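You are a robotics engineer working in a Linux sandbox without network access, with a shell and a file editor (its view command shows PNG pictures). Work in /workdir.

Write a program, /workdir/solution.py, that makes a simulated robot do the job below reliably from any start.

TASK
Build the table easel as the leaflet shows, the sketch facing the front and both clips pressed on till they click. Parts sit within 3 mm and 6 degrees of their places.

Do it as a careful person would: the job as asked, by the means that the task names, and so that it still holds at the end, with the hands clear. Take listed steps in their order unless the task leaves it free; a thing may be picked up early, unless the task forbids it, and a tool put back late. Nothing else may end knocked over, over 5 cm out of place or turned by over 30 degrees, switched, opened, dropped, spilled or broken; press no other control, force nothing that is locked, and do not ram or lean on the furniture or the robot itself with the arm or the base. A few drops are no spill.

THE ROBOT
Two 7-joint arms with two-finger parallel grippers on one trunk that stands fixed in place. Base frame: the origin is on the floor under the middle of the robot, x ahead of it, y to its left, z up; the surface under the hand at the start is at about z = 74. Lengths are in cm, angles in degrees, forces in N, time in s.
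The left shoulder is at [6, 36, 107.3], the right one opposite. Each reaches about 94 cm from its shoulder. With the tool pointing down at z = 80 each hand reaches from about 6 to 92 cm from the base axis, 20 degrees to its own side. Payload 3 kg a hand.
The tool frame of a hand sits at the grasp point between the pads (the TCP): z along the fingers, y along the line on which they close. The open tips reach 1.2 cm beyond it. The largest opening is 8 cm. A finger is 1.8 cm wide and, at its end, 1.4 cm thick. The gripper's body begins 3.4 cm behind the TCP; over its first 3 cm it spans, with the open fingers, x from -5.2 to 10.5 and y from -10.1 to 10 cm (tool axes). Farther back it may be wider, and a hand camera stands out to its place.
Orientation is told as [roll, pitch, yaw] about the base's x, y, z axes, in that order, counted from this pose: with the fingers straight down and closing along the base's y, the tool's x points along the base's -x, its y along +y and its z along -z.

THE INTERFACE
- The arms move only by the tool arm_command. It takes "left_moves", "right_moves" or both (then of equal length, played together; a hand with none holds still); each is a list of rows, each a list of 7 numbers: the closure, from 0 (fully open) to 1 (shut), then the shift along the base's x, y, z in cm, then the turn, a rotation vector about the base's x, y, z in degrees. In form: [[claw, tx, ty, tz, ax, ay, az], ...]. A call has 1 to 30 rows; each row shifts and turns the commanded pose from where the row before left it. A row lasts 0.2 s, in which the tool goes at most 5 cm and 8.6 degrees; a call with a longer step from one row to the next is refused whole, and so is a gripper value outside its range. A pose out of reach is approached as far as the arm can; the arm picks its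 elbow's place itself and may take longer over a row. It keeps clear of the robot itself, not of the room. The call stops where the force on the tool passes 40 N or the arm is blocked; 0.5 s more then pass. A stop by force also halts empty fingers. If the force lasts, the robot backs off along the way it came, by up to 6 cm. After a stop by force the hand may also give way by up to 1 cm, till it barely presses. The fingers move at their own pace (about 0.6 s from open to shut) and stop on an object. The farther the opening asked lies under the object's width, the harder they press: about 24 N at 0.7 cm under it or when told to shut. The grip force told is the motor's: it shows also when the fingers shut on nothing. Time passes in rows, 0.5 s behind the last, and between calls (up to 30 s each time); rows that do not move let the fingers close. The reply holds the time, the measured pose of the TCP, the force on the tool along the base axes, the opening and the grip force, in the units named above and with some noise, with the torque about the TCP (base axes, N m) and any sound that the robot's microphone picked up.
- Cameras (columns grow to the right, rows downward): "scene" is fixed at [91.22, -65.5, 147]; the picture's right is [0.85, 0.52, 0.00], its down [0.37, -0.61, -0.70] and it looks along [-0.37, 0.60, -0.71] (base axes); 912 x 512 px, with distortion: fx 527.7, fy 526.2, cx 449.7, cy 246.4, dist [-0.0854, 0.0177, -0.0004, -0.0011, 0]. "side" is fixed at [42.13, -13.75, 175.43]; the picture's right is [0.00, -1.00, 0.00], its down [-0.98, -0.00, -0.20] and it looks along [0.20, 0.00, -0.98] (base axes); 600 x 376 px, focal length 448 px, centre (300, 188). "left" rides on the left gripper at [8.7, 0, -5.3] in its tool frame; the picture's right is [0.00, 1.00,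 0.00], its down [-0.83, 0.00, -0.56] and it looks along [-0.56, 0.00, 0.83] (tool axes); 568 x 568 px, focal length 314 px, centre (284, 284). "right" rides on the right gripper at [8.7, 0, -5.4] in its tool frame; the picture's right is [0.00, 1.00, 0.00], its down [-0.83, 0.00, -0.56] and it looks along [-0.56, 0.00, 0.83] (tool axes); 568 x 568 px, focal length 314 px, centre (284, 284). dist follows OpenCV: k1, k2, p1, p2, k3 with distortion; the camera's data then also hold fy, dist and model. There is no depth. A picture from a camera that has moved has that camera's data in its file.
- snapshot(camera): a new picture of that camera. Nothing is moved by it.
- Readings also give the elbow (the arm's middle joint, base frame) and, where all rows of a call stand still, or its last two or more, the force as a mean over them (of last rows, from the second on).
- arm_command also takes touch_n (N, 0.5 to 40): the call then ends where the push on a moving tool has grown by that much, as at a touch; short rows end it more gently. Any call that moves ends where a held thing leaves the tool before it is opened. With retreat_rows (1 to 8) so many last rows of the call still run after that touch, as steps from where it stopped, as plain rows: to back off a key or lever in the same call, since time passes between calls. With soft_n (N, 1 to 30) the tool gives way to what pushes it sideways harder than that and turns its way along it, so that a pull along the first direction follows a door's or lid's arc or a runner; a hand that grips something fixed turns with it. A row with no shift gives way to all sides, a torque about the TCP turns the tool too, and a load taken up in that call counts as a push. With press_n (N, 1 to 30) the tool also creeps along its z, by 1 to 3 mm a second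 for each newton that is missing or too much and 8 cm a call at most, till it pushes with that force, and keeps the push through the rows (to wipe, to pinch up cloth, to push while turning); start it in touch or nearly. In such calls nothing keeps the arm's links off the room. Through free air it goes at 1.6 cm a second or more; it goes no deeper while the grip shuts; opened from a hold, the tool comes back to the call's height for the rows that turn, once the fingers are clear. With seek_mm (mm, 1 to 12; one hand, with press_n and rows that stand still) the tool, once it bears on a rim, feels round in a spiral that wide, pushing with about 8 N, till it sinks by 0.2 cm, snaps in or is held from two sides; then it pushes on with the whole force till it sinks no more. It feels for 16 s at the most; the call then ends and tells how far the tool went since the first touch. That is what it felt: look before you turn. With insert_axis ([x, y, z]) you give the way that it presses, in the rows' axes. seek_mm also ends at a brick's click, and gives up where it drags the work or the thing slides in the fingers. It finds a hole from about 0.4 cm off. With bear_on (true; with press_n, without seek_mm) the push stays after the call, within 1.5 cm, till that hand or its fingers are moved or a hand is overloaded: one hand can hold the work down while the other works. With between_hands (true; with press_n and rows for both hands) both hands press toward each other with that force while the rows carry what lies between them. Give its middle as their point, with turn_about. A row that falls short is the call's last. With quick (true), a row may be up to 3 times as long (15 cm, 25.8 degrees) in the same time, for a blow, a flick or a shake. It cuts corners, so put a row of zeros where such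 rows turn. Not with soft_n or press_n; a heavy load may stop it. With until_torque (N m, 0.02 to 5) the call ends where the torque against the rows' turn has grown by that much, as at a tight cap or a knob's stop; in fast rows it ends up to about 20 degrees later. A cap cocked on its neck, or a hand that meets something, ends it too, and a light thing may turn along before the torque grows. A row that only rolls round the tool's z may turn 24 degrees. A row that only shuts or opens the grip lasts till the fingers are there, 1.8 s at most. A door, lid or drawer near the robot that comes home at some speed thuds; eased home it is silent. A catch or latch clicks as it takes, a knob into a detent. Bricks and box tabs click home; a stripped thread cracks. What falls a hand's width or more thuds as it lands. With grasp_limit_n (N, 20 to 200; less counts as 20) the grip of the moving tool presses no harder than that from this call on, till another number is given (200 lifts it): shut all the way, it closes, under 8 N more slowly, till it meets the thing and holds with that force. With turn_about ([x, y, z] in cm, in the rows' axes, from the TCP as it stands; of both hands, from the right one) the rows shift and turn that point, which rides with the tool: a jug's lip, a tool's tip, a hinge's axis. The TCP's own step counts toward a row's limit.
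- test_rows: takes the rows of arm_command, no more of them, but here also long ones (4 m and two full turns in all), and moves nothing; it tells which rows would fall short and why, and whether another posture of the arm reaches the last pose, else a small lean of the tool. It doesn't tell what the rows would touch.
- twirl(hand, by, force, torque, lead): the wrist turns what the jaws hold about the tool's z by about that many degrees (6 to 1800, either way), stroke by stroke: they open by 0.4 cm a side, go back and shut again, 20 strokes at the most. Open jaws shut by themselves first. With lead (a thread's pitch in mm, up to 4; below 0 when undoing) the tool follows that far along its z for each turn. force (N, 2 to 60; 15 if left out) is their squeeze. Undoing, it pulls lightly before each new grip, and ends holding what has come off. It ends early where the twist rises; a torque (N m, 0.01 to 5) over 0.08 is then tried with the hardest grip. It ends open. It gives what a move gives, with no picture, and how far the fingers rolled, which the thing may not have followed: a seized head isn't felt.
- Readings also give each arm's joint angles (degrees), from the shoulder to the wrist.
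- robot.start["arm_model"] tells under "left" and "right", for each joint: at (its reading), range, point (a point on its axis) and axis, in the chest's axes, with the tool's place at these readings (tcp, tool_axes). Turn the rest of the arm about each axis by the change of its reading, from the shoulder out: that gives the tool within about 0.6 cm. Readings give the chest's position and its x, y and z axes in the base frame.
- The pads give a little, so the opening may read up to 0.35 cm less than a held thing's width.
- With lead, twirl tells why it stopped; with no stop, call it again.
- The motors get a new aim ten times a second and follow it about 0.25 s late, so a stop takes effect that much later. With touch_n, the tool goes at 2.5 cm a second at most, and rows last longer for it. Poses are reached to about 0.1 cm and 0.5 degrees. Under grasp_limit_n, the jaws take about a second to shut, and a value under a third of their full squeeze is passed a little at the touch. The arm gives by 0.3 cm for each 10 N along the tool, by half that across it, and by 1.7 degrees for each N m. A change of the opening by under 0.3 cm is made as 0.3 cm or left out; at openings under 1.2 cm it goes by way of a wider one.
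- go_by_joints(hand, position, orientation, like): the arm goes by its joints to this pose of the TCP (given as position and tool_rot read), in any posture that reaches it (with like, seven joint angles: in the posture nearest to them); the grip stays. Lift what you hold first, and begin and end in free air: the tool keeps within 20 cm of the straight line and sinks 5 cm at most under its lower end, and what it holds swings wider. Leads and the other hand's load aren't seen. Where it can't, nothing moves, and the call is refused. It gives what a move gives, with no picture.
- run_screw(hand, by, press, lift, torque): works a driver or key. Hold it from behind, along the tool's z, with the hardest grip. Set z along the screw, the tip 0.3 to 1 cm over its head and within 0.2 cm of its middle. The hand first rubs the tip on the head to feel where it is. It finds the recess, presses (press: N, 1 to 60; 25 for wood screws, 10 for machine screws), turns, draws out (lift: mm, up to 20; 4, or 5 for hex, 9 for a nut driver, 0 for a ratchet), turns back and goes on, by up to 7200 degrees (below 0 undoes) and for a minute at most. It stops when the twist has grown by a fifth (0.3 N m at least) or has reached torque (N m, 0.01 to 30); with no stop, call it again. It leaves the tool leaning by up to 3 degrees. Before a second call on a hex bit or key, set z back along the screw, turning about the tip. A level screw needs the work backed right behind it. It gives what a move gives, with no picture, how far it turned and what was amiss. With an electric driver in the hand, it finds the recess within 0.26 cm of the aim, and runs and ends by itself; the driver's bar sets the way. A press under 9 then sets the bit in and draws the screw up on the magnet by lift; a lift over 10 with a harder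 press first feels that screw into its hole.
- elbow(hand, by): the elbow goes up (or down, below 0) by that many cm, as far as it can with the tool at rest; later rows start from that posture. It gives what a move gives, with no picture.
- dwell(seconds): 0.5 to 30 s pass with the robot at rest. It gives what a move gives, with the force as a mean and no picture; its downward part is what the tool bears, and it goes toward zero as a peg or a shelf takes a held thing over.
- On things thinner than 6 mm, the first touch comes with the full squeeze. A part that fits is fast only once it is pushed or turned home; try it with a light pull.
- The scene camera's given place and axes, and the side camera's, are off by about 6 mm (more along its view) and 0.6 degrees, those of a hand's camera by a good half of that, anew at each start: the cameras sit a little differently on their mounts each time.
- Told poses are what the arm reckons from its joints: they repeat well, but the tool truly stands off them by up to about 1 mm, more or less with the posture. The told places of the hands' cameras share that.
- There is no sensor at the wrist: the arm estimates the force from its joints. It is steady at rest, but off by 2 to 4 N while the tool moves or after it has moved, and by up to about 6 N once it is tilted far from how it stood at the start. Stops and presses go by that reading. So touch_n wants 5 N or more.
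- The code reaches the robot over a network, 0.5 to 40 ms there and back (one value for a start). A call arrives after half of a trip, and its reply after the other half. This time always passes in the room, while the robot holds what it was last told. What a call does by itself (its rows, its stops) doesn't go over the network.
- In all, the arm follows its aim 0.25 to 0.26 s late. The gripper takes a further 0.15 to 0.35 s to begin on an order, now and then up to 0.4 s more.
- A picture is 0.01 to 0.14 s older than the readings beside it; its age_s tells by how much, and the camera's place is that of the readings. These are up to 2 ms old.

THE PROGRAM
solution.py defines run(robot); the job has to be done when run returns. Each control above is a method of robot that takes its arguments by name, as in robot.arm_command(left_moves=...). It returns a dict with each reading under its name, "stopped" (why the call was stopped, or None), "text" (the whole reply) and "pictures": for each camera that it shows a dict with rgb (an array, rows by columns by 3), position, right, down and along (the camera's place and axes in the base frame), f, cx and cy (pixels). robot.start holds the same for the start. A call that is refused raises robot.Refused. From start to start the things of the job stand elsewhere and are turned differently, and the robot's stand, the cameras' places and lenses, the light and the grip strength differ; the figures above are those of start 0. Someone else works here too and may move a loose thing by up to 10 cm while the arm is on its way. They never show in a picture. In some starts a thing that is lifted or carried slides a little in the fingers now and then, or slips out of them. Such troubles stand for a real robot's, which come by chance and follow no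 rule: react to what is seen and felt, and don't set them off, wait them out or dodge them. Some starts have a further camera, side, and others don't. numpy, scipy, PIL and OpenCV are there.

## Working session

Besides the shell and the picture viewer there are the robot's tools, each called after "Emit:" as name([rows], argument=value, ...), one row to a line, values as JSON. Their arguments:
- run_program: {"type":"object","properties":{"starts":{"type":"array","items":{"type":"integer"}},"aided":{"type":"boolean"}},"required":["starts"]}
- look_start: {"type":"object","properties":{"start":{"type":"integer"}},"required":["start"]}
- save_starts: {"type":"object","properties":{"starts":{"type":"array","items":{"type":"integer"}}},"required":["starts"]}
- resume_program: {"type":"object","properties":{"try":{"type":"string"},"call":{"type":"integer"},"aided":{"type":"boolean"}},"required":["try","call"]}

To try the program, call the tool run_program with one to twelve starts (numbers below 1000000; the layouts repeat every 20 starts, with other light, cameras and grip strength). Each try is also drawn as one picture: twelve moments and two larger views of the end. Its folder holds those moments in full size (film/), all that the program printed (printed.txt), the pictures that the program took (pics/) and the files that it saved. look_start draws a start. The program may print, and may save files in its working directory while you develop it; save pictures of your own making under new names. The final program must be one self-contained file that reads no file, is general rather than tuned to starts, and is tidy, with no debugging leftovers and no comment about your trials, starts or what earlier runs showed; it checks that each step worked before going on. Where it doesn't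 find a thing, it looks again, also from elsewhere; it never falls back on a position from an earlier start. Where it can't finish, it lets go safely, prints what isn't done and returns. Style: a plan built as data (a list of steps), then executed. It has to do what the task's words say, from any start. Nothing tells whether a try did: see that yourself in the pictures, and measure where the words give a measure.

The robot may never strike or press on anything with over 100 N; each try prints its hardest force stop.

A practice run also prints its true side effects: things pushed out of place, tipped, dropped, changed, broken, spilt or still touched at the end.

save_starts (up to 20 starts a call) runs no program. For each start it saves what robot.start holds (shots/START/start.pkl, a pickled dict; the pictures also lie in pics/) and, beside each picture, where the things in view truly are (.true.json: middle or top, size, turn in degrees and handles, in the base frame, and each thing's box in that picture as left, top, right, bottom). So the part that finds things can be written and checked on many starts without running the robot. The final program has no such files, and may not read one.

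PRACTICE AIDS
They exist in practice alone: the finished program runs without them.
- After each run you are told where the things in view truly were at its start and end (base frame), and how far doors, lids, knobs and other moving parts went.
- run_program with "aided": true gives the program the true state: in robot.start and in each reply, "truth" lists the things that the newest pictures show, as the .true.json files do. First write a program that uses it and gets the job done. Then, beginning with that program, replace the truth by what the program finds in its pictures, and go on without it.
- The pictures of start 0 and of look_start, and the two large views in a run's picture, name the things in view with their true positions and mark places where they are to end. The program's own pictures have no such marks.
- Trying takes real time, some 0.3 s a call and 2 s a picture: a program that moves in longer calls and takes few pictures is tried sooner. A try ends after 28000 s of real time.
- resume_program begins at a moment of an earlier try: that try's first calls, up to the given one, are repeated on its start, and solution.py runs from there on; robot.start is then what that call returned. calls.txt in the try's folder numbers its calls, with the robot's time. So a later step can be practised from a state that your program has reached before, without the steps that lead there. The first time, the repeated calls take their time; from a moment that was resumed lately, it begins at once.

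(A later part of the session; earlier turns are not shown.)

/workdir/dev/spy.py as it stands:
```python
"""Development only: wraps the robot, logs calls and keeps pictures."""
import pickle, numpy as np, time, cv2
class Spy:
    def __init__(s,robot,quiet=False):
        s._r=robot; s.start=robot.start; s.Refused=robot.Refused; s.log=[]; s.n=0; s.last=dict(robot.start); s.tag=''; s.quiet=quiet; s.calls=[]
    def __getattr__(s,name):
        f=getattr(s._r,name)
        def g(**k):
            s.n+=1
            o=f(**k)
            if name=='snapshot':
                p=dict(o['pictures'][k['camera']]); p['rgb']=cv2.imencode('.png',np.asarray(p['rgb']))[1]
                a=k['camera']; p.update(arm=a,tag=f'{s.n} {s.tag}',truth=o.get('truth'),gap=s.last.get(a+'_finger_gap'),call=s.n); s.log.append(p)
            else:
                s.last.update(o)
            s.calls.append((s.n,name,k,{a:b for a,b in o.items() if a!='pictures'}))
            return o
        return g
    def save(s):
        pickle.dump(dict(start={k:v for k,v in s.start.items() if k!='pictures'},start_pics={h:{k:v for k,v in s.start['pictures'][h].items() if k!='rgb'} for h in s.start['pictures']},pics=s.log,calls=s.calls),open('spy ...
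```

```bash
cd /workdir && cat src/j_work.py
```

```text
# ---------------------------------------------------------------------------- handling the parts

# Offsets along the easel's x and y that are tried in turn when a part bears on a rim, in steps of its play there.
NUDGES = np.array([(0, 0), (0, 0), (0.8, 0.8), (-0.8, -0.8), (0.8, -0.8), (-0.8, 0.8), (0, 0), (1.6, 0), (0, 1.6),
                   (-1.6, 0), (0, -1.6), (1.6, 1.6), (-1.6, -1.6), (1.6, -1.6), (-1.6, 1.6), (2.7, 2.7), (-2.7, -2.7)])
# How much higher one notch of a bar is held while the other one enters.
TILT = 0.7


class Builder(Bench):
    """Carries out the steps of the plan."""

    def __init__(self, robot):
        super().__init__(robot)
        self.in_work, self.dead_ends, self.found_free = None, 0, {}

    def next_step(self):
        """Of two like parts, the one for the farther seat comes first, so that none is carried over the other."""
        peers = [step for step in self.undone() if step.number == self.undone()[0].number]
        parts = self.loose_parts(peers[0].kind)
        if not (parts and self.all_of(BASE)):
            return peers[0]
        return max(peers, key=lambda step: np.linalg.norm(self.seat(step)[:3, 3] - parts[0].middle()))

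    def loose_parts(self, kind):
        return [thing for thing in self.all_of(kind) if thing not in self.seated.values()]

    def advance(self, step):
        """Makes the next move of a step: brings its part to the seat, to the other hand or to the table."""
        self.in_work = next((thing for thing in self.things if thing.hand), None)
        self.dead_ends += 1
        thing, source, move = self.choose(step)
        self.in_work, self.dead_ends = thing, 0
        note("way", step.name, move.action, move.hand.name, move.grip.tool[:3, 3], move.grip.width, lean(move.site.tool(move.grip)),
             move.site.frame[:3, 3], move.onward and move.onward.tool[:3, 3])
        try:
            self.carry_out(move, thing, source, step)
        except Trouble:
            thing.setbacks.append(move._replace(site=None))
            raise

    def carry_out(self, move, thing, source, step):
        self.park(move.hand.partner)
        if move.action == "drag":
            return self.drag(move.hand, thing, move.grip, source, move.site)
        if move.action == "hoist":
            return self.hoist(move.hand, thing, move.grip, move.site)
        if thing.hand is None:
            self.take(move.hand, thing, move.grip, source)
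        if move.action == "hand over":
            self.hand_over(thing, move)
        elif move.action == "set down":
            self.set_down(thing, move)
        else:
            self.put_in(thing, move, step)

    def choose(self, step):
        """The part to use for a step, where it comes from, and its next move."""
        held, blockers = [thing for thing in self.things if thing.hand], self.lying_on(step)
        if held and (held[0].kind is not step.kind or blockers):
            return held[0], None, self.move_aside(held[0])
        strays = [thing for thing in blockers if thing.kind is not step.kind]
        for thing in () if held else itertools.chain(strays, self.soon_shut_in(step)):
            source = self.source_of(thing)
            found = self.into_the_open(thing, source)
            for _, move in found or (dragged(self.hands, source, self.bare) if thing in strays else ()):
                return thing, source, move
        parts = held or [thing for thing in blockers if thing not in strays] or self.loose_parts(step.kind)
        if not parts:
            raise Trouble(f"the {step.kind.name} is not to be seen")
        seat, out, cases = self.seat(step), self.base.pose[:3, :3] @ step.out, []
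        for thing in parts:
            source, depth = self.source_of(thing), step.rims[0].height + 0.5
            seats = [Site(step.kind, seat @ twin, source.room, out, depth) for twin in step.kind.twins]
            cases.append((thing, source, self.plans(thing, source, seats)))
        for results in zip(*(plans for _, _, plans in cases)):
            found = [(cost + np.linalg.norm(thing.middle() - seat[:3, 3]) / 12, thing, source, move)
                     for (thing, source, _), moves in zip(cases, results) for cost, move in moves]
            if found:
                return min(found, key=lambda entry: entry[0])[1:]
        raise Trouble(f"no grip leads from where the {step.kind.name} is to its seat")

    def source_of(self, thing):
        if thing.hand:
            return InHand(thing, self.room(thing))
        return Site(thing.kind, thing.pose, self.room(thing), taking=True, setbacks=thing.setbacks)

    def lying_on(self, step):
        """The loose parts that are in the way of a step's part, in its seat or just over it."""
        places = [inverse(shifted(self.seat(step), height * Z)) for height in (0, 1.5, 3)]
        return [thing for kind in PINCHES for thing in self.loose_parts(kind) if not thing.hand and any(
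            step.kind.solid.distance(apply(place @ thing.pose, kind.outline)).min() < -0.1 for place in places)]

    def soon_shut_in(self, step):
        """The parts of later steps that the growing easel will put out of the hands' way."""
        for thing in self.things:
            later = [other for other in self.undone() if other.kind is thing.kind is not step.kind]
            unmoved = np.linalg.norm(thing.middle() - self.found_free.get(thing, 0)) < 1
            if later and thing in self.loose_parts(thing.kind) and not unmoved and len(thing.setbacks) < 3:
                before = self.undone()[:self.undone().index(later[0])]
                used = [part for other in before for part in self.loose_parts(other.kind)]
                then = self.room(thing, *used).plus(*self.outlines(before))
                if shortlist(self.hands, Site(thing.kind, thing.pose, then, taking=True), 1):
                    self.found_free[thing] = thing.middle()
                else:
                    yield thing

    def plans(self, thing, source, seats):
        """The first moves of ever more roundabout ways from a source to a seat."""
        hands, steady, spots_for = self.hands, thing.kind not in (SIDE, BOARD), functools.partial(self.spots, thing)
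        if not thing.hand or failures(thing.setbacks, thing.hand, thing.grip) < 2:
            yield direct(hands, source, seats)
        if steady:
            yield by_way_of(hands, source, seats, np.eye(4), spots_for)
        yield from_hand_to_hand(hands, source, seats)
        yield from_hand_to_hand(hands, source, seats, and_back=True)
        for way in ways_up(thing.kind, 0) if steady else [np.eye(4)]:
            yield by_way_of(hands, source, seats, way, spots_for)
        if thing.hand:
            yield direct(hands, source, seats)
        yield self.into_the_open(thing, source)
        if not thing.hand:
            yield hoisted(hands, source) or dragged(hands, source, self.bare)
            weak = Site(thing.kind, thing.pose, source.room, taking=True, hold=WEDGED)
            yield from_hand_to_hand(hands, weak, seats) or from_hand_to_hand(hands, weak, seats, and_back=True)

    def into_the_open(self, thing, source):
        """The move that brings a part to a free spot on the table, as nearly upright as its grip allows."""
        for ways in ([np.eye(4)], ways_up(thing.kind, 0), ways_up(thing.kind, -1)):
            found = [entry for way in ways for each in tipped(thing.kind, way)
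                     for entry in setting_down(self.hands, source, each, functools.partial(self.spots, thing))]
            if found:
                return [min(found, key=lambda entry: entry[0])]
        return []

    def move_aside(self, thing):
        found = self.into_the_open(thing, self.source_of(thing))
        if not found:
            raise Trouble(f"there is no place to set the {thing.kind.name} down")
        return found[0][1]

    def finish(self):
        """Sets down what is still held and takes the hands clear."""
        for thing in [thing for thing in self.things if thing.hand]:
            hand = thing.hand
            with contextlib.suppress(Trouble):
                self.set_down(thing, self.move_aside(thing))
            if thing.hand:
                with contextlib.suppress(Trouble):
                    hand.move(shifted(hand.tool, (TABLE - hand.tool[2, 3]) * Z), pace=0.5, touch_n=6)
                hand.open_to(thing.grip.width + 1.5)
                self.forget(thing)
                hand.move(hand.tool @ pose(-8 * Z), pace=1, touch_n=15)
        for hand in self.hands:
            with contextlib.suppress(Trouble):
                self.travel(hand, pose((44, 27 * hand.outward, 114), TOOL_DOWN))

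    def recover(self, trouble):
        """Gets the hands free after a trouble and finds out how things stand."""
        thing, place = self.in_work, self.in_work and self.in_work.middle()
        for hand in self.hands:
            hand.stay(2)
            if self.held(hand) and not self.holds(hand):
                self.forget(self.held(hand))
                hand.move(shifted(hand.tool, 4 * Z), pace=1, touch_n=15)
        if not (thing in self.things and thing.hand):
            return self.review(place, thing)
        self.inspect_hold(thing)
        if isinstance(trouble, Mislaid) or len(thing.setbacks) % 2 == 0:
            self.review()

    def post_watcher(self, thing, place, tool):
        """Brings the free hand to where it will see what the holding hand can't: how the part sits along the pads.

        Gives the hands that can watch the part when it is at this place and the holding hand at this pose.
        """
        hand, watcher = thing.hand, thing.hand.partner
        posture = hand.chain.solve([tool], [hand.posture])[0][0]
        room = self.with_arm(self.room(), hand).plus(arm_points(hand.chain, posture, tool, hand.gap))
        hiders = [(other.kind.solid, other.pose) for other in self.things if other is not thing]
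        hiders += [(GRIPPER, tool), (fingers(round(hand.gap, 1)), tool)]
        for lookout in lookouts(watcher, room, hiders, apply(place, thing.kind.outline[::5]), tool[:3, 0]):
            with contextlib.suppress(Trouble):
                self.travel(watcher, lookout)
                watcher.open_to(WIDEST)
                note("watcher", apply(inverse(place), (lookout @ watcher.mount)[:3, 3]), lean(lookout))
                return [hand, watcher]
        return [hand]

    # ---- taking and letting go

    def holds(self, hand):
        return abs(hand.gap - self.held(hand).grip.width) < min(0.45, 0.7 * self.held(hand).grip.width)

    def check_hold(self, hand):
        if not self.holds(hand):
            raise Trouble("the part has slipped out")

    def come_up(self, hand, thing, grip, site, freedom=at_rest):
        """Brings a hand before a part and measures the part from there; gives that pose and the one at the part."""
        approach = inverse(site.tool(grip)) @ site.empty_way(grip)[1][-1]
        hand.closure = 1 - site.gap(grip) / WIDEST
        self.travel(hand, site.tool(grip) @ approach)
        there = self.relocate(thing, hand.look(), freedom, wary=len(thing.setbacks) < 2)
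        if not there or apart(thing.kind, thing.pose, site.frame) > 0.6:
            raise Trouble("the part is not where it was")
        goal = thing.pose @ grip.closing
        hand.move(goal @ approach, goal @ pose((0, 0, -3.5)), pace=3)
        return goal @ approach, goal

    def grasp(self, hand, thing, grip, site, freedom=at_rest):
        before, goal = self.come_up(hand, thing, grip, site, freedom)
        if not hand.move(goal, pace=0.5, touch_n=8, settle=1) and self.relocate(thing, hand.look(), freedom):
            hand.move(thing.pose @ grip.closing, settle=1)
            if grip.rock != FIRM:
                hand.open_to(grip.width + 0.1)
            hand.open_to(0)
            note("gripped", hand.gap, hand.readings[hand.name + "_grip_force"], hand.force)
            if abs(hand.gap - grip.width) < (0.45 if grip.rock == WEDGED else 0.3):
                thing.frame, thing.hand, thing.grip = inverse(grip.tool), hand, grip
                return
            hand.open_to(site.gap(grip))
        hand.move(before, pace=1.5)
        raise Trouble("the fingers did not get round the part")

    def drag(self, hand, thing, press, source, site):
        """Slides a part over the table under the fingertips."""
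        before, goal = self.come_up(hand, thing, press, source)
        hand.move(goal, pace=1)
        if hand.move(shifted(goal, -1.5 * Z), pace=0.15, touch_n=5):
            end = site.tool(press)
            hand.move(shifted(end, Z * (hand.tool - end)[2, 3]), pace=0.3, press_n=7, insert_axis=[0.0, 0.0, -1.0])
            thing.frame = settled(thing.kind, site.frame)
        hand.aim = hand.tool
        lifted = shifted(hand.tool, 0.5 * Z)
        hand.move(lifted, lifted @ inverse(goal) @ before, pace=1.5, settle=1)
        if not self.relocate(thing, hand.look(), wary=True):
            raise Trouble("the part did not follow the fingers")

    def take(self, hand, thing, grip, site):
        self.grasp(hand, thing, grip, site)
        shift = hand.tool[:3, 3] - site.tool(grip)[:3, 3]
        lifts = [pose(tool[:3, 3] + shift, hand.tool[:3, :3]) for tool in site.loaded_way(grip)[1]]
        hand.move(lifts[0], pace=0.6)
        hand.move(*lifts[1:], pace=3)

    def hoist(self, hand, thing, grip, site):
        """Lifts the board by an ear. It swings down about it, as far as the friction of the pads allows."""
        self.take(hand, thing, grip, site)
        ear, tilt = (0, 0, 15.3), np.degrees(np.arctan2(-thing.pose[2, 1], thing.pose[2, 2]))
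        thing.frame = thing.frame @ pose(ear, turn(X, tilt - np.clip(tilt, -33, 33))) @ inverse(pose(ear))
        thing.grip = grip._replace(tool=inverse(thing.frame))
        self.inspect_hold(thing)

    def inspect_hold(self, thing):
        self.measure_hold(thing, [hand.look() for hand in self.post_watcher(thing, thing.pose, thing.hand.tool)])

    def measure_hold(self, thing, views):
        self.check_hold(thing.hand)
        down = -thing.hand.tool[2, :3] * (1, 0, 1)
        starts = [np.r_[slide * down, 0, np.radians(tip), 0] for slide, tip in (
            (0, 0), (1.1, 0), (2.2, 0), (3.3, 0), (0, 12), (0, -12), (0, 24), (0, -24))]
        return self.refit(thing, views, in_fingers(thing, 0.05, 0.5), *(in_fingers(thing, 0.5, 5, at) for at in starts))

    def let_go(self, hand, grip, site):
        back = inverse(site.tool(grip)) @ site.empty_way(grip)[1][-1]
        start = hand.aim
        hand.open_to(site.gap(grip))
        hand.move(start @ pose((0, 0, -2.5)), pace=0.8)
        hand.move(start @ back, pace=3, settle=1)

    def set_down(self, thing, move):
        hand, grip, site = move.hand, move.grip, move.site
        self.travel(hand, site.loaded_way(grip)[1][-1])
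        self.measure_hold(thing, [hand.look()])
        goal = site.frame @ inverse(thing.frame)
        hand.move(shifted(goal, 1.2 * Z), pace=2)
        hand.move(shifted(goal, -0.2 * Z), pace=0.15, touch_n=6, settle=1)
        thing.hand, thing.frame = None, settled(thing.kind, site.frame)
        self.let_go(hand, grip, site)
        if not self.relocate(thing, hand.look()):
            raise Trouble("the part did not stay where it was set down")

    def hand_over(self, thing, move):
        giver, taker, grip, site = move.hand, move.hand.partner, move.grip, move.site
        self.travel(giver, site.tool(grip))
        self.measure_hold(thing, [giver.look()])
        thing.pass_to(None)
        try:
            meeting = Site(thing.kind, thing.pose, self.with_arm(site.room.eased(), giver), taking=True)
            if meeting.cost(taker, move.onward, loaded=False) == np.inf:
                raise Trouble("the hands have no room to meet")
            self.grasp(taker, thing, move.onward, meeting, loose)
        except Trouble:
            thing.pass_to(giver)
            raise
        self.let_go(giver, grip, site)
        self.park(giver)

    # ---- putting in

    def put_in(self, thing, move, step):
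        hand = thing.hand
        fitting = Fitting(self, thing, step, move)
        fitting.line_up()
        try:
            fitting.feed()
        except Trouble:
            if not (step.press and hand.clicked):
                if self.holds(hand):
                    fitting.draw_out()
                raise
        if step.press:
            self.pressed_on.add(step.name)
            with contextlib.suppress(Trouble):
                fitting.centre(next(other for other in PLAN if other.kind is BOARD))
        thing.pass_to(None)
        self.let_go(hand, fitting.grip, fitting.site)
        self.check_seat(thing, step, [watcher.look() for watcher in fitting.watchers])

    def check_seat(self, thing, step, views):
        """Makes sure that a part has stayed in its seat after the fingers have left it."""
        self.measure_easel(views)
        seat = self.seat(step)
        support = self.refit(thing, views, in_seat(thing, seat), loose(thing, 0.4, 3))
        note("released", support, to_twist(inverse(seat) @ thing.pose @ nearest_twin(step.kind, thing.pose, seat)) * (1, 1, 1, 57.3, 57.3, 57.3))
        if support < 0.55 or not self.sits(thing, step):
            raise Trouble("the part is not in its seat")
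        self.seated[step.name] = thing


class Fitting:
    """One part on its way into its seat, watched by the hand that holds it and, from the side, by the other."""

    def __init__(self, builder, thing, step, move):
        self.builder, self.thing, self.hand, self.step = builder, thing, thing.hand, step
        self.grip, self.site = move.grip, move.site
        self.twin = nearest_twin(step.kind, builder.seat(step), move.site.frame)
        self.watchers = [self.hand]
        self.seat = self.spread = None
        self.backs = np.zeros(len(step.notches))

    def measure(self, roughly=False):
        builder, views = self.builder, [watcher.look() for watcher in self.watchers]
        if not builder.measure_easel(views, roughly=roughly):
            raise Mislaid("the easel is not where it was")
        builder.measure_hold(self.thing, views)
        builder.measure_easel(views, self.thing)
        self.seat = builder.seat(self.step)
        planned, actual = builder.bearings(self.step)
        along = apply(inverse(builder.base.pose @ self.step.seat), planned)[:, 0]
        self.spread = np.polyfit(along, apply(inverse(self.seat), actual)[:, 0] - along, 1)[0]
        note("at", self.heights(), self.miss(), 12 * self.spread)

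    def miss(self):
        part = self.thing.pose @ inverse(self.twin)
        return np.array([apply(inverse(self.seat) @ part, (x, 0, 0))[:2] - (x * (1 + self.spread), 0) for x in self.step.notches])

    def heights(self, tool=None):
        """How far the part's notches, or its foot, stand above their places."""
        part = (self.hand.tool if tool is None else tool) @ self.thing.frame @ inverse(self.twin)
        feet = np.outer(self.step.notches, X)
        return (apply(part, feet) - apply(self.seat, feet)) @ self.site.out

    def tool_for(self, heights, backs=(0.0,), right=0.0):
        """The tool's pose with the part's notches at these heights and this far back, and the whole to the right."""
        axes = turn(Y, np.degrees(heights[0] - heights[-1]) / 12) @ turn(Z, np.degrees(backs[-1] - backs[0]) / 12)
        shift = np.mean(heights) * self.site.out + self.seat[:3, :2] @ (right, np.mean(backs))
        return shifted(self.seat @ self.step.entry @ pose(axes=axes), shift) @ self.twin @ inverse(self.thing.frame)

    def way_in(self):
        """The poses from the seat outward, planned anew. If that fails by a hair, the plan made before will do."""
        room = self.builder.room(self.thing).eased()
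        site = Site(self.step.kind, self.seat @ self.twin, room, self.site.out, self.site.depth)
        grips_now = InHand(self.thing, room).grips
        grip = next((grip for grip in grips_now if site.cost(self.hand, grip) < np.inf), None)
        if grip:
            self.grip, self.site = grip, site
        elif np.greater(difference(site.tool(grips_now[0]), self.site.tool(self.grip)), (0.4, 3)).any():
            raise Trouble("there is no room for the hand at the seat")
        return self.site.loaded_way(self.grip)[1]

    def line_up(self):
        """Brings the part to just over its seat."""
        builder, hand = self.builder, self.hand
        self.seat = builder.seat(self.step)
        above = [shifted(self.way_in()[-1], height * Z) for height in (3, 1.5, 0)]
        builder.travel(hand, above[hand.chain.solve(above, margin=3.0)[1].argmax()])
        self.measure(roughly=True)
        with contextlib.suppress(Trouble):
            self.way_in()
        at_rim = shifted(self.seat, self.step.rims[-1].height * self.site.out)
        self.watchers = builder.post_watcher(self.thing, at_rim, self.site.tool(self.grip))
        self.measure(roughly=True)
        way = self.way_in()
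        hand.move(way[-1], pace=1.5)
        if hand.move(*reversed(way), pace=0.5, touch_n=10, settle=1):
            hand.move(way[-1], pace=0.5, touch_n=20)
            raise Mislaid("something is in the way")

    def feed(self):
        """Takes the part past the rims of its seat one by one, and then home."""
        step, tries = self.step, Counter()
        self.hand.clicked = False
        while not (step.press and self.hand.clicked):
            self.measure()
            ahead = [rim for rim in step.rims for height in self.heights() if height > rim.height - 0.15]
            if tries[0] and self.heights().max() < 0.15 and not step.press:
                break
            if tries[len(ahead)] == (len(NUDGES) if ahead else 4):
                raise Trouble("the part does not go in")
            if ahead:
                self.pass_rim(ahead[0], NUDGES[tries[len(ahead)]] * ahead[0].play)
            else:
                self.push_home()
            tries[len(ahead)] += 1

    def pass_rim(self, rim, nudge):
        """Lowers the part a little way past a rim. A bar is tilted, so as to enter one notch at a time.

        A part that bears on the rim pushes things aside, so it is lifted off and measured again first.
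        """
        hand, notches = self.hand, np.array(self.step.notches)
        outside = self.heights() > rim.height - 0.15
        first = np.where(outside, self.heights(self.seat @ self.twin @ self.thing.grip.tool), np.inf).argmin()
        self.backs[first] = nudge[1]
        floor = max([other.height + 0.3 for other in self.step.rims if other.height < rim.height], default=0)
        roof = min([other.height - 0.3 for other in self.step.rims if other.height > rim.height], default=np.inf)

        def tool_at(over):
            height = rim.height + over
            heights = np.where(outside, min(height + TILT, roof), np.clip(height - TILT, floor, rim.height - 0.3))
            heights[first] = height
            return self.tool_for(heights, self.backs + rim.aside, notches[first] * self.spread + nudge[0])

        note("rim", rim.height, first, nudge)
        if self.heights()[first] < rim.height + 0.25:
            hand.move(tool_at(0.55), pace=0.3, touch_n=15, settle=1)
            self.measure()
        for over in (0.5, 0.2, -0.35):
            touched = hand.creep(tool_at(over))
            if touched:
                break
        note("down", over, touched, self.heights(), self.miss(), hand.force)

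    def push_home(self):
        """Takes the part right down. A rail or the ledge brings the sides upright on the way."""
        hand, level = self.hand, np.ones(len(self.step.notches))
        sway = -self.off_centre(self.step) * (len(level) > 1)
        if not hand.creep(self.tool_for(0.25 * level, right=sway)):
            hand.creep(self.tool_for(-0.25 * level, right=sway), touch_n=9)
        note("home", 0, self.heights(), self.miss(), hand.force, sway)
        for force in self.step.press:
            if not hand.clicked and self.heights().max() < 0.28:
                hand.stay(12, press_n=force, insert_axis=[float(v) for v in -self.site.out])
                note("pressed", force, hand.clicked, self.heights(), self.miss(), hand.force)
        if self.step.press and not hand.clicked:
            hand.move(self.tool_for((self.step.rims[-1].height + 0.6) * level), pace=0.3)

    def off_centre(self, step):
        """How far a step's part, or else its seat, stands to the right of its place in the plan."""
        there = self.builder.seated[step.name].pose if step.name in self.builder.seated else self.seat
        return (inverse(self.builder.base.pose @ step.seat) @ there)[0, 3]

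    def centre(self, step):
        """Pressing can push the board aside: slides it back to the middle by the clip that is now fast on it."""
        self.hand.stay(2)
        self.hand.aim = self.hand.tool
        for _ in range(5):
            self.measure()
            note("centre", self.off_centre(step), self.off_centre(self.step))
            if abs(self.off_centre(step)) < 0.05:
                return
            self.hand.creep(shifted(self.hand.tool, -1.4 * self.off_centre(step) * self.seat[:3, 0]))

    def draw_out(self):
        """Takes the part out of its seat again, held level so that it lifts nothing with it."""
        level = np.ones(len(self.step.notches))
        for height in (self.heights().max(), self.step.rims[0].height + 1.5):
            self.hand.move(self.tool_for(height * level), pace=0.2, touch_n=15)
```

```bash
cd /workdir && cat src/f_arm.py src/k_plan.py
```

```text
# ---------------------------------------------------------------------------- arms

WIDEST = 8.0
EASY_POSTURE = np.array([10.0, 10.0, 0.0, 115.0, 0.0, 55.0, -45.0])


class Trouble(Exception):
    """A step did not go as planned."""


class Mislaid(Trouble):
    """Things on the table don't stand as they were believed to."""


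def reading_pose(reading, name):
    axes = Rotation.from_euler("xyz", reading[name + "_tool_rot"], degrees=True).as_matrix()
    return pose(reading[name + "_position"], axes @ TOOL_DOWN)


def between(a, b, part):
    """The pose that lies this part of the way from a to b."""
    spin = Rotation.from_matrix(b[:3, :3] @ a[:3, :3].T).as_rotvec()
    return pose(a[:3, 3] + part * (b[:3, 3] - a[:3, 3]), Rotation.from_rotvec(part * spin).as_matrix() @ a[:3, :3])


def divided(path, cm, degrees):
    """The path after its first pose, in steps no longer than these."""
    steps = []
    for a, b in zip(path, path[1:]):
        far, angle = difference(a, b)
        count = int(max(far / cm, angle / degrees)) + 1
        steps += [between(a, b, (i + 1) / count) for i in range(count)]
    return steps


class Chain:
    """The joints of one arm. Works on many postures at once."""

    def __init__(self, model, chest):
        self.at = np.array(model["at"])
        self.low, self.high = np.array(model["range"]).T
        self.points = apply(chest, model["point"])
        self.axes = unit(np.array(model["axis"]) @ chest[:3, :3].T)
        self.tool = chest @ pose(model["tcp"], Rotation.from_matrix(np.transpose(model["tool_axes"])).as_matrix())

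    def forward(self, postures):
        """Tool poses, and a point and the axis of every joint."""
        angles = np.radians(postures - self.at)
        frame = np.tile(np.eye(4), (len(angles), 1, 1))
        points, axes = [], []
        for angle, point, axis in zip(angles.T, self.points, self.axes):
            points.append(frame[:, :3, :3] @ point + frame[:, :3, 3])
            axes.append(frame[:, :3, :3] @ axis)
            joint = np.tile(np.eye(4), (len(angles), 1, 1))
            joint[:, :3, :3] = Rotation.from_rotvec(angle[:, None] * axis).as_matrix()
            joint[:, :3, 3] = point - joint[:, :3, :3] @ point
            frame = frame @ joint
        return frame @ self.tool, np.stack(points, 1), np.stack(axes, 1)

    def solve(self, targets, seeds=None, margin=7.0):
        """Postures with the elbow up for these tool poses, and which of them are reached."""
        targets = np.asarray(targets)
        low, high = self.low + margin, self.high - margin
        low[3] = 38.0
        postures = self.guess(targets) if seeds is None else np.array(seeds, float)
        for step in range(40):
            postures = np.clip(postures, low, high)
            tools, points, axes = self.forward(postures)
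            spin = Rotation.from_matrix(targets[:, :3, :3] @ tools[:, :3, :3].transpose(0, 2, 1)).as_rotvec()
            miss = np.c_[targets[:, :3, 3] - tools[:, :3, 3], 25 * spin]
            size = np.linalg.norm(miss, axis=1)
            if size.max() < 0.02 and step > 3:
                break
            slopes = np.concatenate([np.cross(axes, tools[:, None, :3, 3] - points), 25 * axes], axis=2)
            drift = np.radians(EASY_POSTURE - postures) * (0, 0, 0.2, 0, 0, 0, 0) * (step < 25)
            wanted = miss * np.minimum(1, 15 / (size + 1e-9))[:, None] - np.einsum("nj,njk->nk", drift, slopes)
            normal = slopes.transpose(0, 2, 1) @ slopes + 3 * np.eye(6)
            postures = postures + np.degrees(drift + (slopes @ np.linalg.solve(normal, wanted[:, :, None]))[:, :, 0])
        return postures, size < 0.15

    def guess(self, targets):
        """The easy posture, swung toward each target and with the hand rolled to suit it."""
        postures = np.tile(EASY_POSTURE, (len(targets), 1))
        way = targets[:, :3, 3] - 20 * targets[:, :3, 2] - self.points[0]
        postures[:, 0] = np.degrees(np.arctan2(way[:, 1], way[:, 0])) * np.sign(self.axes[0, 2])
        tools, _, axes = self.forward(postures)
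        spin = Rotation.from_matrix(targets[:, :3, :3] @ tools[:, :3, :3].transpose(0, 2, 1)).as_quat()
        roll = 2 * np.degrees(np.arctan2((spin[:, :3] * axes[:, 6]).sum(1), spin[:, 3]))
        postures[:, 6] += (roll + 180) % 360 - 180
        return postures


class Hand:
    """One arm with its gripper and camera."""

    def __init__(self, robot, name, readings):
        self.robot, self.name, self.readings = robot, name, readings
        chest = pose(readings["chest position"], np.transpose(readings["chest axes"]))
        self.chain = Chain(readings["arm_model"][name], chest)
        self.outward = np.sign(self.chain.points[0, 1])
        picture = robot.snapshot(camera=name)["pictures"][name]
        self.told_mount = inverse(self.tool) @ camera_pose(picture)
        self.mount = self.told_mount.copy()
        self.closure = max(0.0, 1 - self.gap / WIDEST)
        self.aim = self.tool
        self.partner = self.table_shade = None
        self.clicked = False

    @property
    def tool(self):
        return reading_pose(self.readings, self.name)

    @property
    def gap(self):
        return self.readings[self.name + "_finger_gap"]

    @property
    def posture(self):
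        return np.array(self.readings[self.name + "_joint angles"])

    @property
    def force(self):
        return np.array(self.readings[self.name + "_wrist_force"])

    def call(self, control, **arguments):
        try:
            reply = getattr(self.robot, control)(**arguments)
        except self.robot.Refused as refusal:
            raise Trouble(f"the robot refused a call: {refusal}") from refusal
        self.readings.update(reply)
        self.clicked |= any(sound in str(reply.get("heard")) for sound in ("snap", "click"))
        if "heard" in reply:  # dev
            note("heard", reply["heard"])
        return reply

    def rows(self, path):
        rows = []
        for a, b in zip([self.aim] + path, path):
            spin = Rotation.from_matrix(b[:3, :3] @ a[:3, :3].T).as_rotvec(degrees=True)
            rows.append([float(v) for v in (self.closure, *(b[:3, 3] - a[:3, 3]), *spin)])
        return rows

    def can_follow(self, path):
        """Asks the robot whether its joints and its other arm allow this path."""
        rows = self.rows(path[::-(len(path) // 30 + 1)][::-1])
        return "fall short" not in self.call("test_rows", **{self.name + "_moves": rows})["text"]

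    def move(self, *waypoints, pace=4.5, settle=0, **options):
        """Goes through these tool poses; tells whether a touch, if one was to be felt for, ended the move."""
        rows = self.rows(divided([self.aim, *waypoints], pace, 8.0) + [waypoints[-1]] * settle)
        for first in range(0, len(rows), 30):
            reply = self.call("arm_command", **{self.name + "_moves": rows[first:first + 30]}, **options)
            if reply["stopped"]:
                break
        far, angle = difference(waypoints[-1], self.tool)
        self.aim = between(waypoints[-1], self.tool, 1 if reply["stopped"] or far > 0.4 or angle > 1.5 else 0.25)
        if reply["stopped"] and ("touch_n" not in options or "left the tool" in reply["stopped"]):
            raise Trouble(reply["stopped"])
        return bool(reply["stopped"])

    def creep(self, goal, touch_n=7):
        """A short, slow move that also makes up for what the arm has fallen short so far."""
        self.aim = between(self.aim, self.tool, 0.3)
        return self.move(goal, pace=0.15, settle=1, touch_n=touch_n)

    def stay(self, rows=1, **options):
        still = [float(self.closure)] + [0.0] * 6
        reply = self.call("arm_command", **{self.name + "_moves": [still] * rows}, **options)
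        if options or reply["stopped"]:
            self.aim = self.tool
        return reply

    def open_to(self, gap):
        self.closure = float(np.clip(1 - gap / WIDEST, 0, 1))
        return self.stay()

    def look(self):
        return View(self.robot.snapshot(camera=self.name)["pictures"][self.name], self)

    def tool_for_camera(self, position, pitch, yaw):
        """The tool pose with the camera at this place; at pitch 34 it looks straight down."""
        axes = turn(Z, yaw) @ turn(Y, pitch) @ TOOL_DOWN
        return pose(np.asarray(position, float) - axes @ self.mount[:3, 3], axes)


# ---------------------------------------------------------------------------- the plan

# number: that of the leaflet's step; seat: the part's pose in the base's frame; notches: where along its length
# it bears; out: the way in which it comes out of its seat; entry: how it is held off its seat while it goes in;
# press: the forces that are tried in turn till it clicks.
Step = namedtuple("Step", "number name kind seat rims notches out entry press", defaults=[(0,), Z, np.eye(4), ()])
# A height over the seat at which the part can catch, its play there along x and y, and how far back it is held.
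Rim = namedtuple("Rim", "height play aside", defaults=[0.0])

LEAN = turn(X, -18.6)
BOARD_SEAT = pose((-2.5, -2.66, 5.4), LEAN) @ pose((0, -0.3, 0))
SOCKET_RIMS = [Rim(1.2, (0.06, 0.06))]
# A rail first catches the loose sides' prongs in its notches, and only then drops into theirs.
RAIL_RIMS = [Rim(2.8, (0.06, 0), aside=0.25), Rim(1.4, (0.05, 0.05))]
CLIP_RIMS = [Rim(1.48, (0.03, 0.07)), Rim(0.5, (0.13, 0))]
PLAN = [
    Step(2, "left side", SIDE, pose((-8.5, 0, 0.8)), SOCKET_RIMS),
    Step(2, "right side", SIDE, pose((3.5, 0, 0.8)), SOCKET_RIMS),
    Step(3, "low rail", RAIL, pose((-2.5, 4.8, 2.6)), RAIL_RIMS, (-6, 6)),
    Step(4, "top rail", RAIL, pose((-2.5, 2.2, 13.0)), RAIL_RIMS, (-6, 6)),
    Step(5, "ledge", LEDGE, pose((-2.5, -3.95, 3.8)), [Rim(0.6, (0.08, 0.08))], (-6, 6)),
    Step(6, "board", BOARD, BOARD_SEAT, [Rim(0.7, (0, 0.1))], entry=pose((0, -0.04, 0), turn(X, 0.7))),
    Step(7, "left clip", CLIP, BOARD_SEAT @ pose((-5.5, 0, 13.52)), CLIP_RIMS, out=LEAN @ Z, press=(18, 30)),
    Step(7, "right clip", CLIP, BOARD_SEAT @ pose((5.5, 0, 13.52)), CLIP_RIMS, out=LEAN @ Z, press=(18, 30)),
    Step(8, "cup", CUP, pose((9.2, 3.0, 0.8)), SOCKET_RIMS),
]
MOST_MOVES, MOST_DEAD_ENDS = 14, 4


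def note(*a):
    pass


def run(robot):
    builder, moves = Builder(robot), Counter()

    def attempt(work, *arguments):
        try:
            work(*arguments)
        except Trouble as trouble:
            print(f"Looking again, because {trouble}.")
            note("TROUBLE", trouble)
            with contextlib.suppress(Trouble):
                builder.recover(trouble)

    attempt(builder.survey)
    while builder.undone() and moves[builder.undone()[0].name] < MOST_MOVES and builder.dead_ends < MOST_DEAD_ENDS:
        moves[builder.undone()[0].name] += 1
        attempt(builder.advance, builder.next_step())
        if not builder.undone():
            attempt(builder.review)
    builder.finish()
    left = ", ".join(step.name for step in builder.undone())
    print(f"Not done: {left}." if left else "The easel is built.")
```

```bash
cd /workdir && cat tmp/q5.py; echo ----; cat tmp/t3.py; echo ----; cat dev/stub.sh; echo ---; cat dev/devrun.py; ls runs/049_start116 | head -50; tail -25 runs/049_start116/log.txt
```

```text
import sys; sys.path.insert(0,'/workdir/tmp')
from t3 import *
d=pickle.load(open('runs/048_start110/spy.pkl','rb'))
for n,name,k,o in d['calls']:
    if 413<=n<=416 and name=='test_rows': print(n,name,len(list(k.values())[0]),o['text'][:260])
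b,view=state('runs/048_start110',422)
step=b.next_step(); t,src,m=b.choose(step); h=m.hand
f=Fitting(b,t,step,m); f.seat=b.seat(step)
above=[shifted(f.way_in()[-1],z*Z) for z in (3,1.5,0)]
P,ok=h.chain.solve(above,margin=3.); print(h.posture,tw(h.tool),P.round(),ok,tw(above[0]))
room=b.with_arm(b.room(t),h.partner); load=(t.kind.solid,t.frame)
R=list(room.routes(h,above[ok.argmax()],h.gap,load)); print(len(R))
for r in R: print(np.array([x[:3,3] for x in r[::4]]).round().tolist())
goal=above[ok.argmax()]; chain,start=h.chain,h.tool; gap=h.gap
(last,),(reached,)=chain.solve([goal],margin=2.); print(reached,last.round(),chain.low,chain.high)
at_ends=[room.spare(e,gap,load)-.4 for e in (start,goal)]; print(at_ends,room.arm_clearance(chain,h.posture),room.arm_clearance(chain,last))
for dodge in (0*Y,-10*start[:3,2]):
  for height in (0,*np.arange(min(start[2,3],goal[2,3])+4,130,4)):
    raised=[shifted(e,Z*max(height-e[2,3],0)) for e in (shifted(start,dodge),goal)]
    Q,okk=chain.solve(raised,[h.posture,last],margin=2.)
    corners=[h.posture,*Q,last]
    legs=[np.linspace(a,b_,int(np.abs(b_-a).max()/2)+2)[1:] for a,b_ in zip(corners,corners[1:])]
    out=[]
    for P in legs:
        T=chain.forward(P)[0]; out.append((np.min([room.spare(x,gap,load) for x in T],0).round(1).tolist(),round(min(room.arm_clearance(chain,p) for p in P),1)))
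    print(round(height),okk,Q[1].round(),out)
----
import sys; sys.path.insert(0,'/workdir/dev')
from tools import *
import devrun
def state(run,n):
    _,b=devrun.load_state(f'{run}/state_{n}.pkl')
    d=pickle.load(open(run+'/spy.pkl','rb')); H={h.name:h for h in b.hands}; V={}
    for p in d['pics']:
        p=dict(p); p['rgb']=cv2.imdecode(p['rgb'],1); V[p['call']]=(p,H[p['arm']])
    def view(c):
        for n_,name,k,o in d['calls']:
            if n_<c and name!='snapshot': b.hands[0].readings.update(o)
        if c not in V: return None
        return View(V[c][0],V[c][1])
    return b,view
----
#!/bin/bash
# usage: stub.sh [state file] [more arguments]
/workdir/dev/build.sh
if [ -z "$1" ]; then S=None; else S="'/workdir/$1'"; fi
echo "import sys; sys.path.insert(0,'/workdir/dev')
import devrun
def run(robot): devrun.run(robot,state=$S,$2)" > /workdir/solution.py
---
import sys,time,traceback,pickle,glob; sys.path.insert(0,'/workdir/dev')
import easel, numpy as np
from spy import Spy
def fmt(a):
    if isinstance(a,np.ndarray): return '['+' '.join(fmt(x) for x in a)+']'
    if isinstance(a,(float,np.floating)):
        s=f'{a:.2f}'.rstrip('0').rstrip('.'); return '0' if s in('-0','') else s
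    if isinstance(a,(tuple,list)): return '('+' '.join(fmt(x) for x in a)+')'
    return str(a)
KINDS={k.name:k for k in easel.KIT}
class P(pickle.Pickler):
    def persistent_id(s,o):
        if isinstance(o,easel.Kind): return o.name
        if isinstance(o,Spy): return 'robot'
        if isinstance(o,easel.View): return 'none'
class U(pickle.Unpickler):
    def persistent_load(s,p): return s.robot if p=='robot' else None if p=='none' else KINDS[p]
def load_state(path,robot=None):
    u=U(open(path,'rb')); u.robot=robot; n,b=u.load()
    b.hands[0].partner,b.hands[1].partner=b.hands[::-1]
    for h in b.hands: h.clicked=False
    b.__dict__.setdefault('pressed_on',set()); b.__dict__.setdefault('dead_ends',0); b.__dict__.setdefault('last_places',{}); b.__dict__.setdefault('last_built',[])
    b.__dict__.setdefault('found_free',{})
    if 'bounds' not in b.__dict__:
        col=np.round(b.bare[:,1]/.4); b.bounds=easel.Bounds(np.median([b.bare[col==c,0].min() for c in np.unique(col)]),np.percentile(b.bare[:,1],99.5),b.wall)
    for t in b.things: t.__dict__.setdefault('setbacks',[])
    return n,b
class Done(BaseException): pass
NAMES={'easel side':'side','cross rail':'rail','pencil ledge':'ledge','drawing board':'board','board clip':'clip','stump cup':'cup'}
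def true_end(robot,note):
    things={}
    for p in robot.log[-8:]:
        t=p['truth']
        if not t: continue
        for x in (t['things'] if isinstance(t,dict) else t): things[x['name'],tuple(np.round(x['centre'],0))]=x
    if not things: return
    base=[x for x in things.values() if x['name']=='easel base'][0]
    B=robot.builder.base.pose
    T=easel.pose(np.array(base['centre'])-[0,0,1],B[:3,:3]); out=[]
    for step in easel.PLAN:
        want=easel.apply(step.seat,step.kind.solid.middle)
        c=[easel.apply(easel.inverse(T),x['centre'])-want for x in things.values() if NAMES.get(x['name'])==step.kind.name]
        if c: out+=[step.name[:2]+step.kind.name[0],min(c,key=np.linalg.norm)]
    note('TRUE',*out)
def run(robot,f=None,state=None,until=None,most=999,fallen=False,scene=None):
    if state and ',' in state:
        def gap(path):
            r=load_state('/workdir/'+path.replace('/workdir/',''))[1].hands[0].readings
            return np.abs(np.subtract(r['left_position'],robot.start['left_position'])).sum()+abs(r['t']-robot.start['t'])
        state='/workdir/'+min(state.split(','),key=gap).replace('/workdir/','')
    robot=Spy(robot); log=open('log.txt','w'); t0=time.time()
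    easel.print=lambda *a:(note('PRINT',*a),a[0].startswith('Look') or print(*a))
    def note(*a):
        log.write(f'{robot.n} {robot.last["t"]:.0f}s '+' '.join(fmt(x) for x in a)+'\n'); log.flush()
    easel.note=note
    do=easel.Builder.advance; count=[]
    def logged(self,step,*a):
        self.hands[0].readings.pop('pictures',None)
        count.append(1)
        if step.name==until or len(count)>most: raise Done
        note('====',step.name); P(open(f'state_{robot.n}.pkl','wb')).dump((robot.n,self)); robot.builder=self
        return do(self,step,*a)
    easel.Builder.advance=logged
    if state:
        robot.n,b=load_state(state,robot)
        robot.last.update(b.hands[0].readings)
        for t in b.things: t.frame=easel.rigid(t.frame)
        def init(self,r): self.__dict__.update(b.__dict__)
        easel.Builder.__init__=init
        survey=easel.Builder.survey; first=[1]
        easel.Builder.survey=lambda self,*a:(first.pop() if first else survey(self,*a))
        if fallen:  # resumed just after a slip that happened in the earlier try
            t,_,m=b.choose(b.next_step()); t.hand,t.grip,t.frame=m.hand,m.grip,easel.inverse(m.grip.tool); b.in_work=t
            b.hands[0].readings.update(robot.start); robot.last.update(robot.start); robot.n=fallen
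            for h in b.hands: h.aim=h.tool; h.closure=1.0 if h is m.hand else 1-h.gap/8
            def again(self): raise easel.Trouble('resumed')
            easel.Builder.survey=again
        if scene:
            import scen
            def setup(self):
                robot.builder=self; getattr(scen,scene[0])(self,*scene[1:])
            easel.Builder.survey=setup
    try: (f or easel.run)(robot)
    except Done: pass
    except Exception: note(traceback.format_exc()); print(traceback.format_exc()[-300:])
    finally:
        try: true_end(robot,note)
        except Exception as e: note('no truth',e)
        note('real',time.time()-t0); robot.save()
calls.txt
film
film.png
log.txt
pics
printed.txt
solution.py
spy.pkl
state_109.pkl
state_162.pkl
state_216.pkl
state_24.pkl
state_265.pkl
state_304.pkl
state_359.pkl
state_410.pkl
state_63.pkl
425 525s at [10.54] [[2.28 0.08]] 0
428 533s watcher [-7.05 19.46 10.29] 60.05
430 533s measure si 0.89/113.0 si 0.90/184.5 ra 0.98/232.5 ra 0.99/176.0 le 0.88/206.0 bo 0.96/168.0 cl 0.80/12.5 cl 0.97/60.0 ba 0.70/513.0 [0.04 0.02 0.01]
430 533s refit cup 0.82 (0.92 268) [0.18 0.01 -0.12] [-0.55 -1.85 -0.37]
430 533s measure si 0.88/113.0 si 0.89/184.5 ra 0.99/230.5 ra 0.99/176.0 le 0.88/206.0 bo 0.98/163.5 cl 0.53/16.0 cl 0.97/60.0 ba 0.71/514.0 cu 0.84/267.0 [-0.03 -0.01 -0.02]
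430 533s at [10.68] [[2.39 -0.03]] 0
434 538s measure si 0.87/112.0 si 0.96/161.0 ra 1.00/208.0 ra 0.99/175.0 le 0.83/174.5 bo 0.99/117.0 cl 0.86/7.0 cl 0.98/45.0 ba 0.57/444.0 [0.04 0.03 -0.01]
434 538s measure si 0.85/110.0 si 0.94/158.5 ra 1.00/208.0 ra 0.99/175.0 le 0.84/174.5 bo 0.98/120.0 cl 0.86/7.0 cl 0.98/45.0 ba 0.58/437.0 cu 0.74/272.5 [0 0.03 -0.02]
434 538s at [2.01] [[-0.11 0.05]] 0
434 538s rim 1.2 0 [0 0]
437 543s down -0.35 False [0.84] [[-0.03 0]] [-1.8 -1.5 1.6]
439 543s measure si 0.84/113.0 si 0.95/161.0 ra 0.97/208.0 ra 0.98/176.0 le 0.83/169.0 bo 0.96/111.0 cl 0.93/7.0 cl 0.98/45.0 ba 0.44/398.0 [0.01 0.07 -0.03]
439 543s measure si 0.84/113.0 si 0.96/161.0 ra 0.98/208.0 ra 0.98/176.0 le 0.83/169.5 bo 0.96/111.0 cl 0.93/7.0 cl 0.98/45.0 ba 0.46/401.0 cu 0.68/253.0 [-0.01 0 0.01]
439 543s at [0.8] [[-0.01 0]] 0
441 547s home 0 [-0.05] [[0.01 0.03]] [-2.7 -3.9 5.2] 0
443 547s measure si 0.86/112.0 si 0.95/161.5 ra 0.99/208.0 ra 0.99/176.0 le 0.82/170.5 bo 0.97/107.0 cl 1.00/7.0 cl 1.00/45.0 ba 0.49/375.0 [0.04 0.05 0.01]
443 547s measure si 0.85/108.0 si 0.94/163.0 ra 0.98/203.0 ra 0.99/171.0 le 0.82/170.5 bo 0.98/106.0 cl 1.00/7.0 cl 1.00/45.0 ba 0.51/381.0 cu 0.63/187.5 [0 0.02 -0.01]
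443 547s at [-0.03] [[0 0.05]] 0
448 552s measure si 0.88/122.0 si 0.93/231.5 ra 0.97/239.5 ra 0.96/184.0 le 0.89/170.5 bo 1.00/117.0 cl 0.71/7.0 cl 0.98/45.0 ba 0.63/423.0 [0.03 0.04 0.02]
448 552s released 0.94 [0 0.05 0 -0.02 0.14 0]
450 558s PRINT Looking again, because there is no clear way for the right hand.
450 558s TROUBLE there is no clear way for the right hand
454 566s PRINT The easel is built.
454 566s TRUE les [-0.01 0.01 0] ris [-0.02 -0.07 0] lor [-0.02 -0.04 0] tor [-0.01 -0.07 0] lel [0 -0.09 -0.05] bob [0 -0.16 -0.04] lec [0.05 -0.03 -0.04] ric [0.05 -0.04 -0.04] cuc [-0.02 0.1 0]
454 566s real 938.58
```

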